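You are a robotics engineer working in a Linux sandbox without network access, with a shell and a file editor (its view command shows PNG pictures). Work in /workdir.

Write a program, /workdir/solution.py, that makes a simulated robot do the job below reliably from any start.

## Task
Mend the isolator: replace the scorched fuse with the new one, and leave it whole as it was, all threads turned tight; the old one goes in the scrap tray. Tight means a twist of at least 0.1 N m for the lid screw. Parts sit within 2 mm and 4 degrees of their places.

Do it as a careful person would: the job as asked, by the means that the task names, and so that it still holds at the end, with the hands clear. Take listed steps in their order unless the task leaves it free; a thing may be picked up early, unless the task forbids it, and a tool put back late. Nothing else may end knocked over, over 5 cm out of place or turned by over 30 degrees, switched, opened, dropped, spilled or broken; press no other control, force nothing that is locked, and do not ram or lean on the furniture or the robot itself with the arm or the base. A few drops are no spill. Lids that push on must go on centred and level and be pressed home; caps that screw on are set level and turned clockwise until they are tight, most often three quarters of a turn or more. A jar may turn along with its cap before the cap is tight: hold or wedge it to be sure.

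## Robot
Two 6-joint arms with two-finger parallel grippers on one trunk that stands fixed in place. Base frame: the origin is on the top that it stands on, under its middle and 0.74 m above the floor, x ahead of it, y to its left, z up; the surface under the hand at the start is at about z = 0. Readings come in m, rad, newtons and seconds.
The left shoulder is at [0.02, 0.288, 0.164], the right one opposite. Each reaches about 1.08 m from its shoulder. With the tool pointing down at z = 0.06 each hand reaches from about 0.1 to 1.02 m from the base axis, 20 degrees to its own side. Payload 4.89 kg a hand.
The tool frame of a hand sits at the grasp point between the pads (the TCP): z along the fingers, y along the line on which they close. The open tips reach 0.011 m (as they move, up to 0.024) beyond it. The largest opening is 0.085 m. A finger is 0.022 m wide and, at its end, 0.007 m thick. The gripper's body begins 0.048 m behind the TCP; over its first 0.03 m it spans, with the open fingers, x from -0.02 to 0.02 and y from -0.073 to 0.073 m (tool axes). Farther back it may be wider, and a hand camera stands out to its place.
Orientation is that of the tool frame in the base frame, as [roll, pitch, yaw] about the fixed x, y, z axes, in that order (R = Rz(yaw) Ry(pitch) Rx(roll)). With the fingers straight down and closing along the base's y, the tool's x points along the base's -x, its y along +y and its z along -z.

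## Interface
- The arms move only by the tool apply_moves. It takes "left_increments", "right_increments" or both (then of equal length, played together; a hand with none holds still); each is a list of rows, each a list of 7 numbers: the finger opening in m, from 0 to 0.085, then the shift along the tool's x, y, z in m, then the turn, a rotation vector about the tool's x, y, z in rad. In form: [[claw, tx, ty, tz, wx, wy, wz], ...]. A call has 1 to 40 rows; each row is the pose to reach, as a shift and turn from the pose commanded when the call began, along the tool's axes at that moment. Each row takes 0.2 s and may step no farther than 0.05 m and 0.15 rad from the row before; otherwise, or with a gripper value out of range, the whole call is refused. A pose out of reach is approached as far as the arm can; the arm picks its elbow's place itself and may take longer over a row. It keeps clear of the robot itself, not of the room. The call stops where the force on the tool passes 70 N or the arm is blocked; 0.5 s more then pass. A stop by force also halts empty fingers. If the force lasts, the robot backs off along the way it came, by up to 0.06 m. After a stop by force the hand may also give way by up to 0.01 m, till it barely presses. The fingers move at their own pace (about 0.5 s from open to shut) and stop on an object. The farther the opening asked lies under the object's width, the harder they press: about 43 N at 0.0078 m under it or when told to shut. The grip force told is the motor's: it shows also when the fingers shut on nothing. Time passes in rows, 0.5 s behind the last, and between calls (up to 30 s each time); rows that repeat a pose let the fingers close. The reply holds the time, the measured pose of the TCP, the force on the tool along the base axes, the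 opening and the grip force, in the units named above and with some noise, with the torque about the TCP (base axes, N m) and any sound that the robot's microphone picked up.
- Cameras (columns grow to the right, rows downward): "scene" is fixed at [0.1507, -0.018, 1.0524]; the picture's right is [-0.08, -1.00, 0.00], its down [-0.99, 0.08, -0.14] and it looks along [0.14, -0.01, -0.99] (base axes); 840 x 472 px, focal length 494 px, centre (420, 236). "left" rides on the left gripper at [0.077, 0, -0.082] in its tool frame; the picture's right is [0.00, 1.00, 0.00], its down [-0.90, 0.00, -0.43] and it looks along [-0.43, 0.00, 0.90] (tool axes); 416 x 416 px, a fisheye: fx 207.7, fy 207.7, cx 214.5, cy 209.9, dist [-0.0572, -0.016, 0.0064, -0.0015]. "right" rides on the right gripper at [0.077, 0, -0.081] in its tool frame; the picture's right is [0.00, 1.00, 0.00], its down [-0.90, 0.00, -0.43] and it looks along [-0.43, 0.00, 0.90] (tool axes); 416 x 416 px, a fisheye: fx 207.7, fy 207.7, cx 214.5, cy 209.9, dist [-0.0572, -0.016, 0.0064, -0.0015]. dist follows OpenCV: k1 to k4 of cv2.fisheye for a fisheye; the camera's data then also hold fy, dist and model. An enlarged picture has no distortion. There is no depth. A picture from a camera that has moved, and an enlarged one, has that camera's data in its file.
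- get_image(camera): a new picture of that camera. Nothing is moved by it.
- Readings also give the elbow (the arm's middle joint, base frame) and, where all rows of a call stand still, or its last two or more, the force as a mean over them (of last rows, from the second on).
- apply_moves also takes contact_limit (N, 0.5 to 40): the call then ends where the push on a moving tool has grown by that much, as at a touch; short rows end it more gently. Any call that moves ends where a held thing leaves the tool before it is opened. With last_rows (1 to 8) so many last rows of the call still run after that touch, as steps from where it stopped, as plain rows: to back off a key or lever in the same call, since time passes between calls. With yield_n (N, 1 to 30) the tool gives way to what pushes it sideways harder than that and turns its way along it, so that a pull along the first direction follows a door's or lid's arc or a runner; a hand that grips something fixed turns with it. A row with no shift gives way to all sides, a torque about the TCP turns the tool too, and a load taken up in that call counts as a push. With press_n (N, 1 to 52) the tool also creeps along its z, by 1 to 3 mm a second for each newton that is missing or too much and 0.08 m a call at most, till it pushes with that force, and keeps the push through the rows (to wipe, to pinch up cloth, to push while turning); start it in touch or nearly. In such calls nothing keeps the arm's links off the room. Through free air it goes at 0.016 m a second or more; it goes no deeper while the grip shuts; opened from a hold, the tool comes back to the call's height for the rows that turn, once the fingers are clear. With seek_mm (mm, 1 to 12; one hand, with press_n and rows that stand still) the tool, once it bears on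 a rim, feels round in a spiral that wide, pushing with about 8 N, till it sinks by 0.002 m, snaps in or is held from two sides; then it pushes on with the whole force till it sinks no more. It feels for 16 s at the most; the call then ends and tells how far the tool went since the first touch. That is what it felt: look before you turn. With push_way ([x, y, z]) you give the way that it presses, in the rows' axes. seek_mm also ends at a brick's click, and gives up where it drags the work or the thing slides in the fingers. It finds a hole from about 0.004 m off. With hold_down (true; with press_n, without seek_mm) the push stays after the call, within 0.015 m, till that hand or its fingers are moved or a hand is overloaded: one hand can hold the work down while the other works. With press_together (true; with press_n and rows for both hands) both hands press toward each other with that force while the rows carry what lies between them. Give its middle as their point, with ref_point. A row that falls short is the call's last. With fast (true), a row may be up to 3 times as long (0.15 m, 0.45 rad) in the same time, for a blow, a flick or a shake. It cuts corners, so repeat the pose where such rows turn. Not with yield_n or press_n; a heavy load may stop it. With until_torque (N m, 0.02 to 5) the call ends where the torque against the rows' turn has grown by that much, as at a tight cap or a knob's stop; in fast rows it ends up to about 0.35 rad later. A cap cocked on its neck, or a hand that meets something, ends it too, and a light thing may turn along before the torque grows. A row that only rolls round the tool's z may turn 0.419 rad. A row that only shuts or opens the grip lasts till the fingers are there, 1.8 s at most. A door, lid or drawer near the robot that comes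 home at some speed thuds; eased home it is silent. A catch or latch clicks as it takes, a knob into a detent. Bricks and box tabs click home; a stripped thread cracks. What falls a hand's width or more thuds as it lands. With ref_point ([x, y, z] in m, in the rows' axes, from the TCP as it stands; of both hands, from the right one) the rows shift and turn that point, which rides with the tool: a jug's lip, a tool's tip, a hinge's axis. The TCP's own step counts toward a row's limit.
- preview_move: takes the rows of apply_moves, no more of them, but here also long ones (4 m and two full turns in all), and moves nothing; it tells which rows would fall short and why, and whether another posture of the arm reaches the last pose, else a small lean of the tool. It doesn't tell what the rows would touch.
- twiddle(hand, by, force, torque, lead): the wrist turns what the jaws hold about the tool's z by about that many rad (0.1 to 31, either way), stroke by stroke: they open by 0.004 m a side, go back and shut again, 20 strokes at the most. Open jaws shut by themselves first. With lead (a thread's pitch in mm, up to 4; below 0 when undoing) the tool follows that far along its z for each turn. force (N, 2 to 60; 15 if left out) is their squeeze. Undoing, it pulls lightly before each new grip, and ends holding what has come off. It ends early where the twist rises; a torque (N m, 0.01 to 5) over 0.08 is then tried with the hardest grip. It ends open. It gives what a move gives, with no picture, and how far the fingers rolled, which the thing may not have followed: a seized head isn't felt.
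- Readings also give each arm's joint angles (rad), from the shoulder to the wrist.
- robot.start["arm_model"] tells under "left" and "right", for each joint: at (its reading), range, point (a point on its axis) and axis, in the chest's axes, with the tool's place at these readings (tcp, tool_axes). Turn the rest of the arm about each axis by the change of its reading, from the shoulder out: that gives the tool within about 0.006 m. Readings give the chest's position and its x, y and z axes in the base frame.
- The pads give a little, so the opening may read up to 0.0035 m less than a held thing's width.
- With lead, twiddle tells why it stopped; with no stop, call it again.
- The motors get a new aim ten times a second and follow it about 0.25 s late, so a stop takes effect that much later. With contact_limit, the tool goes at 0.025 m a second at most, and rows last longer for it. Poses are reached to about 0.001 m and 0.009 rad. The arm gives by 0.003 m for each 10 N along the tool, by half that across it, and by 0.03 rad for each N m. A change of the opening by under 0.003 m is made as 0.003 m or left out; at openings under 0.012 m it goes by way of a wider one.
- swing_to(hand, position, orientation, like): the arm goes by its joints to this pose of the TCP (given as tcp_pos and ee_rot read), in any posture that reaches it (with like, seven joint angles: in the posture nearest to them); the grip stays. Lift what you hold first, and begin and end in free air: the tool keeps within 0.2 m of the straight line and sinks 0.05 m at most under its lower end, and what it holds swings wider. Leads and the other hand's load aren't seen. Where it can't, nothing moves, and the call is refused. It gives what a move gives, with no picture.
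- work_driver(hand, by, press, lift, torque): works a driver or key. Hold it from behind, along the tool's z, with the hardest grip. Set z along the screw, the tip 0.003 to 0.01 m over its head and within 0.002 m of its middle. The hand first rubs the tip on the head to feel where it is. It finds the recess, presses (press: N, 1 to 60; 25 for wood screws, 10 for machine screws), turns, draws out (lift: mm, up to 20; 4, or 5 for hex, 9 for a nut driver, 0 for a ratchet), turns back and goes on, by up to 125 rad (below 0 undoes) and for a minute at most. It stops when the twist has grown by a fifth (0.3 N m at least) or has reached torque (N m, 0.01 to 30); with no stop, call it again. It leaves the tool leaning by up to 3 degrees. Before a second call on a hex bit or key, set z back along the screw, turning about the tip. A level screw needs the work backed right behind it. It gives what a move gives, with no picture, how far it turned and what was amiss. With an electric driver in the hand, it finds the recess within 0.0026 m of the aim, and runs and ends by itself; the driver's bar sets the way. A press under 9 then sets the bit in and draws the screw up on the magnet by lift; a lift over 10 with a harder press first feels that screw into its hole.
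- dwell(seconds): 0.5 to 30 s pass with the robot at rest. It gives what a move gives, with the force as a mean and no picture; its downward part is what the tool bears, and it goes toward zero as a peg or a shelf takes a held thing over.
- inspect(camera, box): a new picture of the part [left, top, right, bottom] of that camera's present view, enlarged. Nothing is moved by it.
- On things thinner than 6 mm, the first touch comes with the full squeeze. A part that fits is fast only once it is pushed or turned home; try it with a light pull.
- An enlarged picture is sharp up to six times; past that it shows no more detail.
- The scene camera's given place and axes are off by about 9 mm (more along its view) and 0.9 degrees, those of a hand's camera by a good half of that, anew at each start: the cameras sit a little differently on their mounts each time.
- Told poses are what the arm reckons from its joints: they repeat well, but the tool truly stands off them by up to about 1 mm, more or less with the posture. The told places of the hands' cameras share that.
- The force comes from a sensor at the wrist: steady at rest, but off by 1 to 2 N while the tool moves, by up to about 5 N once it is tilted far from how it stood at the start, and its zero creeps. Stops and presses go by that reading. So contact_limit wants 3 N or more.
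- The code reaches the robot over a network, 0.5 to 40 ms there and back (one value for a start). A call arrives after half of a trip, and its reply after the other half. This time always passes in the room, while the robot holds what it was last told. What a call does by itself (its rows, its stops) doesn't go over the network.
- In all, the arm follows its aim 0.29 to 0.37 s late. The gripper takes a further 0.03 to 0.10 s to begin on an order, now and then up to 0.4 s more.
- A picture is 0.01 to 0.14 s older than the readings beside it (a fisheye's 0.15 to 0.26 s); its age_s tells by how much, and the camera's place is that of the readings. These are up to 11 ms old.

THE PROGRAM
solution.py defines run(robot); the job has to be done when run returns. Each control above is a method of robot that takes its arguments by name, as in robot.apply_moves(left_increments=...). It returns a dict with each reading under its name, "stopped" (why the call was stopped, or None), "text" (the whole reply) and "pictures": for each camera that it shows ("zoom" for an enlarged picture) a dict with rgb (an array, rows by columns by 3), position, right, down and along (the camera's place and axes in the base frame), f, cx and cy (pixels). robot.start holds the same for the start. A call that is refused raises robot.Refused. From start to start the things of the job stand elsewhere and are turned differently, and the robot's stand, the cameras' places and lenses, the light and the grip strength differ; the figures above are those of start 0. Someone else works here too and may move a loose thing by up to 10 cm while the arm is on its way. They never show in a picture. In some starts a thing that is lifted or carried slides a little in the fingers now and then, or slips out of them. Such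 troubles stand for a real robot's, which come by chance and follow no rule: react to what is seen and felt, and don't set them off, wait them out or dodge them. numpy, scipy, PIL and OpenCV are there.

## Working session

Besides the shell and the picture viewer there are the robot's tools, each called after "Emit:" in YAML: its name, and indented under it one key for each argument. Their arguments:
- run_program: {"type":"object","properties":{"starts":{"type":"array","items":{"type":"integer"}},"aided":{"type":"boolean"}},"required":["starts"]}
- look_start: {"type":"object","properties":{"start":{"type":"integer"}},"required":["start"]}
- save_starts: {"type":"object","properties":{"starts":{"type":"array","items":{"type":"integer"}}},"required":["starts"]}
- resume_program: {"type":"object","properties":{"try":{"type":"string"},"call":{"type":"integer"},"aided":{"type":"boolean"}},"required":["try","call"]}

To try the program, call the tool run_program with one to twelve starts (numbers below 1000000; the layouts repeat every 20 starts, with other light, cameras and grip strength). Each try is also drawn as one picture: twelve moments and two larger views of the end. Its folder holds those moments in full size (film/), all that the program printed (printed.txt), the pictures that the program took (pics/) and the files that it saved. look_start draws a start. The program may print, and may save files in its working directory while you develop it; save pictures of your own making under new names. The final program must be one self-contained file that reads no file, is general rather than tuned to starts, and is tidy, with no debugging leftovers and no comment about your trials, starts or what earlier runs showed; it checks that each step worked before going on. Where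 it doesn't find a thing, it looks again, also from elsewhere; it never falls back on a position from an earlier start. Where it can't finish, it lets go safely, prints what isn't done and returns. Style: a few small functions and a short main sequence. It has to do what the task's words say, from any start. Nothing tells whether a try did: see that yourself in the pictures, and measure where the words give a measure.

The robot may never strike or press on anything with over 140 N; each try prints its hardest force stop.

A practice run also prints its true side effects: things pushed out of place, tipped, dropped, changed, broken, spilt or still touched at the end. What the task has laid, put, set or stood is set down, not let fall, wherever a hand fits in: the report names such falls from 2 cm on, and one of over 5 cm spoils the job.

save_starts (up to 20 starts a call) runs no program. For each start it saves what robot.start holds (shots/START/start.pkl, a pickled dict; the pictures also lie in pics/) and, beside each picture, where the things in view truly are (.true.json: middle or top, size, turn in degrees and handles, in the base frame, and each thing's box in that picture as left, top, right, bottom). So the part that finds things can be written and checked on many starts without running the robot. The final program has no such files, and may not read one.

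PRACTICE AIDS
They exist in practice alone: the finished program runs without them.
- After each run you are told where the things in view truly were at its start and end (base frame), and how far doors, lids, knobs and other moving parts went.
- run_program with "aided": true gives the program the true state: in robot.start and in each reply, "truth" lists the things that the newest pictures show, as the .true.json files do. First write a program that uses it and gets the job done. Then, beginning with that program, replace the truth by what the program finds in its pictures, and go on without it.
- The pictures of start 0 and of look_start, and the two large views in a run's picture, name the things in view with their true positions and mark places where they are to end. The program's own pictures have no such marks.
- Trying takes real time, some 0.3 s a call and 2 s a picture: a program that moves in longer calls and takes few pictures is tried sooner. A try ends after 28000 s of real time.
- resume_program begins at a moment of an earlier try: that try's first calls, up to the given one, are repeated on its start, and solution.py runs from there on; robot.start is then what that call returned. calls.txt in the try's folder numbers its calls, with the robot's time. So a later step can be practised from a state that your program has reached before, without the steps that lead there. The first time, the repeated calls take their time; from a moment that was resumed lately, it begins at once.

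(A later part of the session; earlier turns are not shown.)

```bash
cd /workdir; ls; ls dev runs; cat dev/lib0.py; cat dev/kin.py
```

```text
dev
pics
runs
shots
solution.py
start0
dev:
e1.py
e10.py
e11.py
e12.py
e2.py
e3.py
e4.py
e5.py
e6.py
e7.py
e8.py
e9.py
kin.py
lib0.py
mk.sh
mont.py

runs:
002_start9
003_start0
004_start0
005_start0
006_start0
007_start0
008_start0
009_start0
010_start0
011_start0
012_start0
013_start0
014_start0
015_start0
016_start0
017_start16
import numpy as np, pickle, cv2
from scipy.spatial.transform import Rotation as Rot
np.set_printoptions(precision=4, suppress=True, linewidth=200)
def down(yaw, tilt=0.0):
    """tool down; yaw = direction of -tool x (where camera looks); tilt>0 turns camera view toward straight down"""
    return Rot.from_euler('z',yaw).as_matrix() @ np.diag([-1.,1,-1]) @ Rot.from_euler('y',tilt).as_matrix()
class Arm:
    def __init__(s, robot, side):
        s.robot, s.side = robot, side
        s.read(robot.start); s.claw=0.085 if s.gap>0.08 else max(0,s.gap-0.008)
        s.sync()
    def sync(s): s.cp, s.cR = s.p.copy(), s.R.copy()
    def read(s, r):
        k=s.side+'_'
        s.r=r; s.p=np.array(r[k+'tcp_pos']); s.R=Rot.from_euler('xyz',r[k+'ee_rot']).as_matrix()
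        s.F=np.array(r[k+'ft_force']); s.M=np.array(r[k+'moment']); s.gap=r[k+'finger_gap']; s.q=np.array(r[k+'joint angles']); s.gf=r[k+'grasp_force']
        return r
    def show(s,tag=''):
        extra=[l for l in s.r['text'].split('\n') if not l.startswith(('left_','right_','chest','time','left joints allow','right joints allow'))]
        print(f"{tag:14s} t{s.r['time']:.1f} {s.side[0]} p{s.p} e{Rot.from_matrix(s.R).as_euler('xyz')} F{s.F} M{s.M} gap {s.gap} gf {s.gf} stop {(s.r['stopped'] or '')[:90]} {[e for e in extra if e!=s.r['stopped']]}")
    def truth(s,*names):
        s.robot.get_image(camera='scene'); r=s.robot.get_image(camera=s.side)
        s.tr=r['truth']
        print('     ',[(t['name'][:14],t.get('centre'),t.get('yaw'),t.get('tilt'),t.get('now')) for t in r['truth'] if any(n in t['name'] for n in names)])
        return r['truth']
    def rows(s,p,R,claw,step,rstep=0.14,hold=0):
        t=s.cR.T@(p-s.cp); w=Rot.from_matrix(s.cR.T@R).as_rotvec()
        n=int(max(1,np.ceil(np.linalg.norm(t)/step),np.ceil(np.linalg.norm(w)/rstep)))
        return [[claw,*(t*min(i,n)/n),*(w*min(i,n)/n)] for i in range(1,n+1+hold)]
    def go(s,p=None,R=None,claw=None,step=0.04,hold=0,tag=None,**kw):
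        p=s.cp if p is None else np.array(p,float); R=s.cR if R is None else R
        if claw is not None: s.claw=claw
        rows=s.rows(p,R,s.claw,step,hold=hold)
        if len(rows)>40:
            w=Rot.from_matrix(s.cR.T@R).as_rotvec()
            r=s.go((p+s.cp)/2,s.cR@Rot.from_rotvec(w/2).as_matrix(),step=step,**kw)
            if r['stopped']: return r
            return s.go(p,R,step=step,hold=hold,tag=tag,**kw)
        r=s.read(s.robot.apply_moves(**{s.side+'_increments':[[float(x) for x in a] for a in rows]},**kw))
        if r['stopped'] or 'press_n' in kw or 'yield_n' in kw or np.linalg.norm(s.p-p)>0.012: s.sync()
        else: s.cp,s.cR=p.copy(),R.copy()
        if tag or r['stopped'] or np.linalg.norm(s.p-p)>0.005: s.show(tag or '')
        return r
    def by(s,d,**kw): return s.go(s.cp+np.array(d),**kw)
    def zoom(s,P,half):
        pic=s.robot.get_image(camera=s.side)['pictures'][s.side]
        u=project(pic,np.array([P]))[0]
        return s.robot.inspect(camera=s.side,box=[int(u[0]-half),int(u[1]-half),int(u[0]+half),int(u[1]+half)])['pictures']['zoom']
    def view(s,P,yaw,dist,tilt,half):
        R=down(yaw,tilt); along=R@np.array([-0.43,0,0.903]); c=np.array(P)-along*dist
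        s.go(c-R@np.array([0.077,0,-0.082]),R,hold=2,tag='view')
        return s.zoom(P,half)
def project(pic,P):
    A=np.array([pic['right'],pic['down'],pic['along']]); X=(np.array(P)-pic['position'])@A.T
    if pic.get('model')=='fisheye':
        r=np.hypot(X[:,0],X[:,1]); th=np.arctan2(r,X[:,2]); k=pic['dist']
        d=th*(1+k[0]*th**2+k[1]*th**4+k[2]*th**6+k[3]*th**8)/np.maximum(r,1e-9)
        return np.c_[pic['f']*d*X[:,0]+pic['cx'],pic['fy']*d*X[:,1]+pic['cy']]
    return np.c_[pic['f']*X[:,0]/X[:,2]+pic['cx'],pic['f']*X[:,1]/X[:,2]+pic['cy']]
def T(truth,name): return [t for t in truth if t['name'].startswith(name)]
def TT(truth,name): return [t for t in truth if t['name']==name]
def Rz(a): return Rot.from_euler('z',a).as_matrix()
import numpy as np, json, pickle
from scipy.spatial.transform import Rotation as Rot
UP=np.array([0,0,1.])
def down(yaw, tilt=0.0):
    return Rot.from_euler('z',yaw).as_matrix() @ np.diag([-1.,1,-1]) @ Rot.from_euler('y',tilt).as_matrix()
def skel(side,p,R):
    base=np.array([0.06,-0.42*side,0.164]); z=R[:,2]
    w=p-0.242*z; d=w-base; r=np.hypot(d[0],d[1])
    if r<0.138: return None
    th=np.arctan2(d[1],d[0])-side*np.arcsin(0.134/r)
    out=np.array([np.cos(th),np.sin(th),0]); n=side*np.cross(UP,out)
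    a=-side*np.cross(n,z); a/=np.linalg.norm(a)
    w2=w-0.1*a; w1=w2-0.127*n; u,h=(w1-base)@out,(w1-base)[2]; L=np.hypot(u,h)
    if not .13<L<.81: return None
    phi=np.arctan2(h,u)+np.arccos((.425**2+L*L-.392**2)/(.85*L))
    el=base+.425*(np.cos(phi)*out+np.sin(phi)*UP)
    roll=np.arctan2(R[:,0]@np.cross(z,a),-R[:,0]@a)
    return dict(th=th,elbow=el+.007*n,q1=np.pi/2-phi,roll=roll,sh=base+.138*n,n=n,base=base,w=w)
if __name__=='__main__':
    for i in (0,7):
        s=pickle.load(open(f'shots/{i}/start.pkl','rb'))
        for nm,sd in (('left',-1),('right',1)):
            k=skel(sd,np.array(s[nm+'_tcp_pos']),Rot.from_euler('xyz',s[nm+'_ee_rot']).as_matrix())
            print(nm,np.round([k['th'],k['q1'],k['roll']],3),k['elbow'].round(4),s[nm+'_joint angles'],s[nm+'_elbow'])
    k=skel(-1,np.array([0.2156, 0.1131, 0.1555]),Rot.from_euler('xyz',[-3.136, 0.996, 1.579]).as_matrix()); print(k['th'],k['q1'],k['roll'],k['elbow'],'[-0.213, -0.956, 0.0, 2.763, 1.494, 0.607, -1.941] [-0.278, 0.3398, 0.4089]')
```

```bash
cd /workdir; cat shots/0/pics/*scene*.true.json | head -150; ls shots/0/pics; cat dev/mont.py
```

```text
{"time_s": 0.0, "things": [{"name": "isolator", "centre": [0.219, -0.066, 0.026], "size": [0.244, 0.137, 0.052], "yaw": -84.0, "tilt": 0, "foot_top_z": [0.0, 0.052], "box": [376, 237, 499, 316]}, {"name": "isolator lid", "centre": [0.225, -0.065, 0.059], "size": [0.2, 0.11, 0.026], "yaw": -84.0, "tilt": 0, "foot_top_z": [0.046, 0.072], "box": [385, 238, 492, 311]}, {"name": "new fuse", "centre": [0.46, -0.15, 0.011], "size": [0.058, 0.022, 0.022], "yaw": -80.0, "tilt": 0, "foot_top_z": [0.0, 0.022], "box": [451, 159, 479, 175]}, {"name": "lid screw", "centre": [0.216, 0.023, 0.049], "size": [0.011, 0.011, 0.022], "yaw": -84.0, "tilt": 0, "foot_top_z":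 [0.038, 0.06]}, {"name": "lid screw", "centre": [0.235, -0.152, 0.049], "size": [0.011, 0.011, 0.022], "yaw": -84.0, "tilt": 0, "foot_top_z": [0.038, 0.06]}, {"name": "orange service plug", "centre": [0.231, -0.113, 0.057], "size": [0.034, 0.048, 0.054], "yaw": -84.0, "tilt": 0, "foot_top_z": [0.03, 0.084], "box": [451, 256, 472, 282]}, {"name": "scrap", "top": [0.37, 0.185, 0.004], "size": [0.124, 0.094], "yaw": -88.0}, {"name": "electric cross screwdriver", "centre": [0.434, -0.406, 0.159], "size": [0.042, 0.042, 0.134], "yaw": -72.0, "tilt": 0, "foot_top_z": [0.092, 0.226], "box": [586, 120, 633, 163]}, {"name": "way bar (green end pushed in: it drives in; red: o", "centre": [0.429, -0.407, 0.108], "moves": "slides", "axis": [-0.95, -0.31, -0.01], "now": 0.005, "shut_open": [-0.005, 0.005], "box": [598, 160, 605, 168]}, {"name": "leaflet", "centre": [0.692, -0.159, 0.133], "size": [0.42, 0.193, 0.265], "yaw": -90.0, "tilt": 0, "foot_top_z": [0.0, 0.265], "box": [351, 0, 563, 118]}, {"name": "electric cross screwdriver shaft", "centre": [0.435, -0.406, 0.055], "moves": "turns", "axis": [-0.01, 0.0, 1.0], "pivot": [0.435, -0.405, 0.006], "now": -0.0, "shut_open": [0.0, 360.0]}, {"name": "tool block", "centre": [0.435, -0.405, 0.035], "size": [0.105, 0.07, 0.07], "yaw": -72.0, "tilt": 0, "foot_top_z": [0.0, 0.07], "box": [551, 140, 619, 191]}, {"name": "fuse rest", "centre": [0.4, -0.255, 0.009], "size": [0.076, 0.052, 0.017], "yaw": -87.0, "tilt": 0, "foot_top_z": [0.0, 0.017], "box": [496, 175, 533, 203]}, {"name": "scrap tray", "centre": [0.37, 0.185, 0.011], "size": [0.13, 0.1, 0.022], "yaw": -88.0, "tilt": 0, "foot_top_z": [0.0, 0.022], "box": [284, 194, 349, 248]}, {"name": "screw stand", "centre": [0.315, -0.255, 0.009], "size": [0.08, 0.04, 0.017], "yaw": -92.0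, "tilt": 0, "foot_top_z": [0.0, 0.017], "box": [500, 217, 539, 237]}]}000_left.json
000_left.png
000_left.true.json
000_right.json
000_right.png
000_right.true.json
000_scene.json
000_scene.png
000_scene.true.json
import sys,glob
from PIL import Image, ImageDraw
def mont(fs,cols=4,out='/tmp/a.png',size=None):
    ims=[Image.open(f).convert('RGB') for f in fs]
    if size: ims=[i.resize((size,int(size*i.size[1]/i.size[0])),Image.LANCZOS) for i in ims]
    w=max(i.size[0] for i in ims);h=max(i.size[1] for i in ims)
    W=Image.new('RGB',(cols*w,h*((len(ims)+cols-1)//cols)))
    for j,(i,f) in enumerate(zip(ims,fs)):
        ImageDraw.Draw(i).text((3,3),f.split('/')[-1][:22],fill=(255,0,255))
        W.paste(i,((j%cols)*w,(j//cols)*h))
    W.save(out)
if __name__=='__main__':
    mont(sys.argv[2:],int(sys.argv[1]))
```

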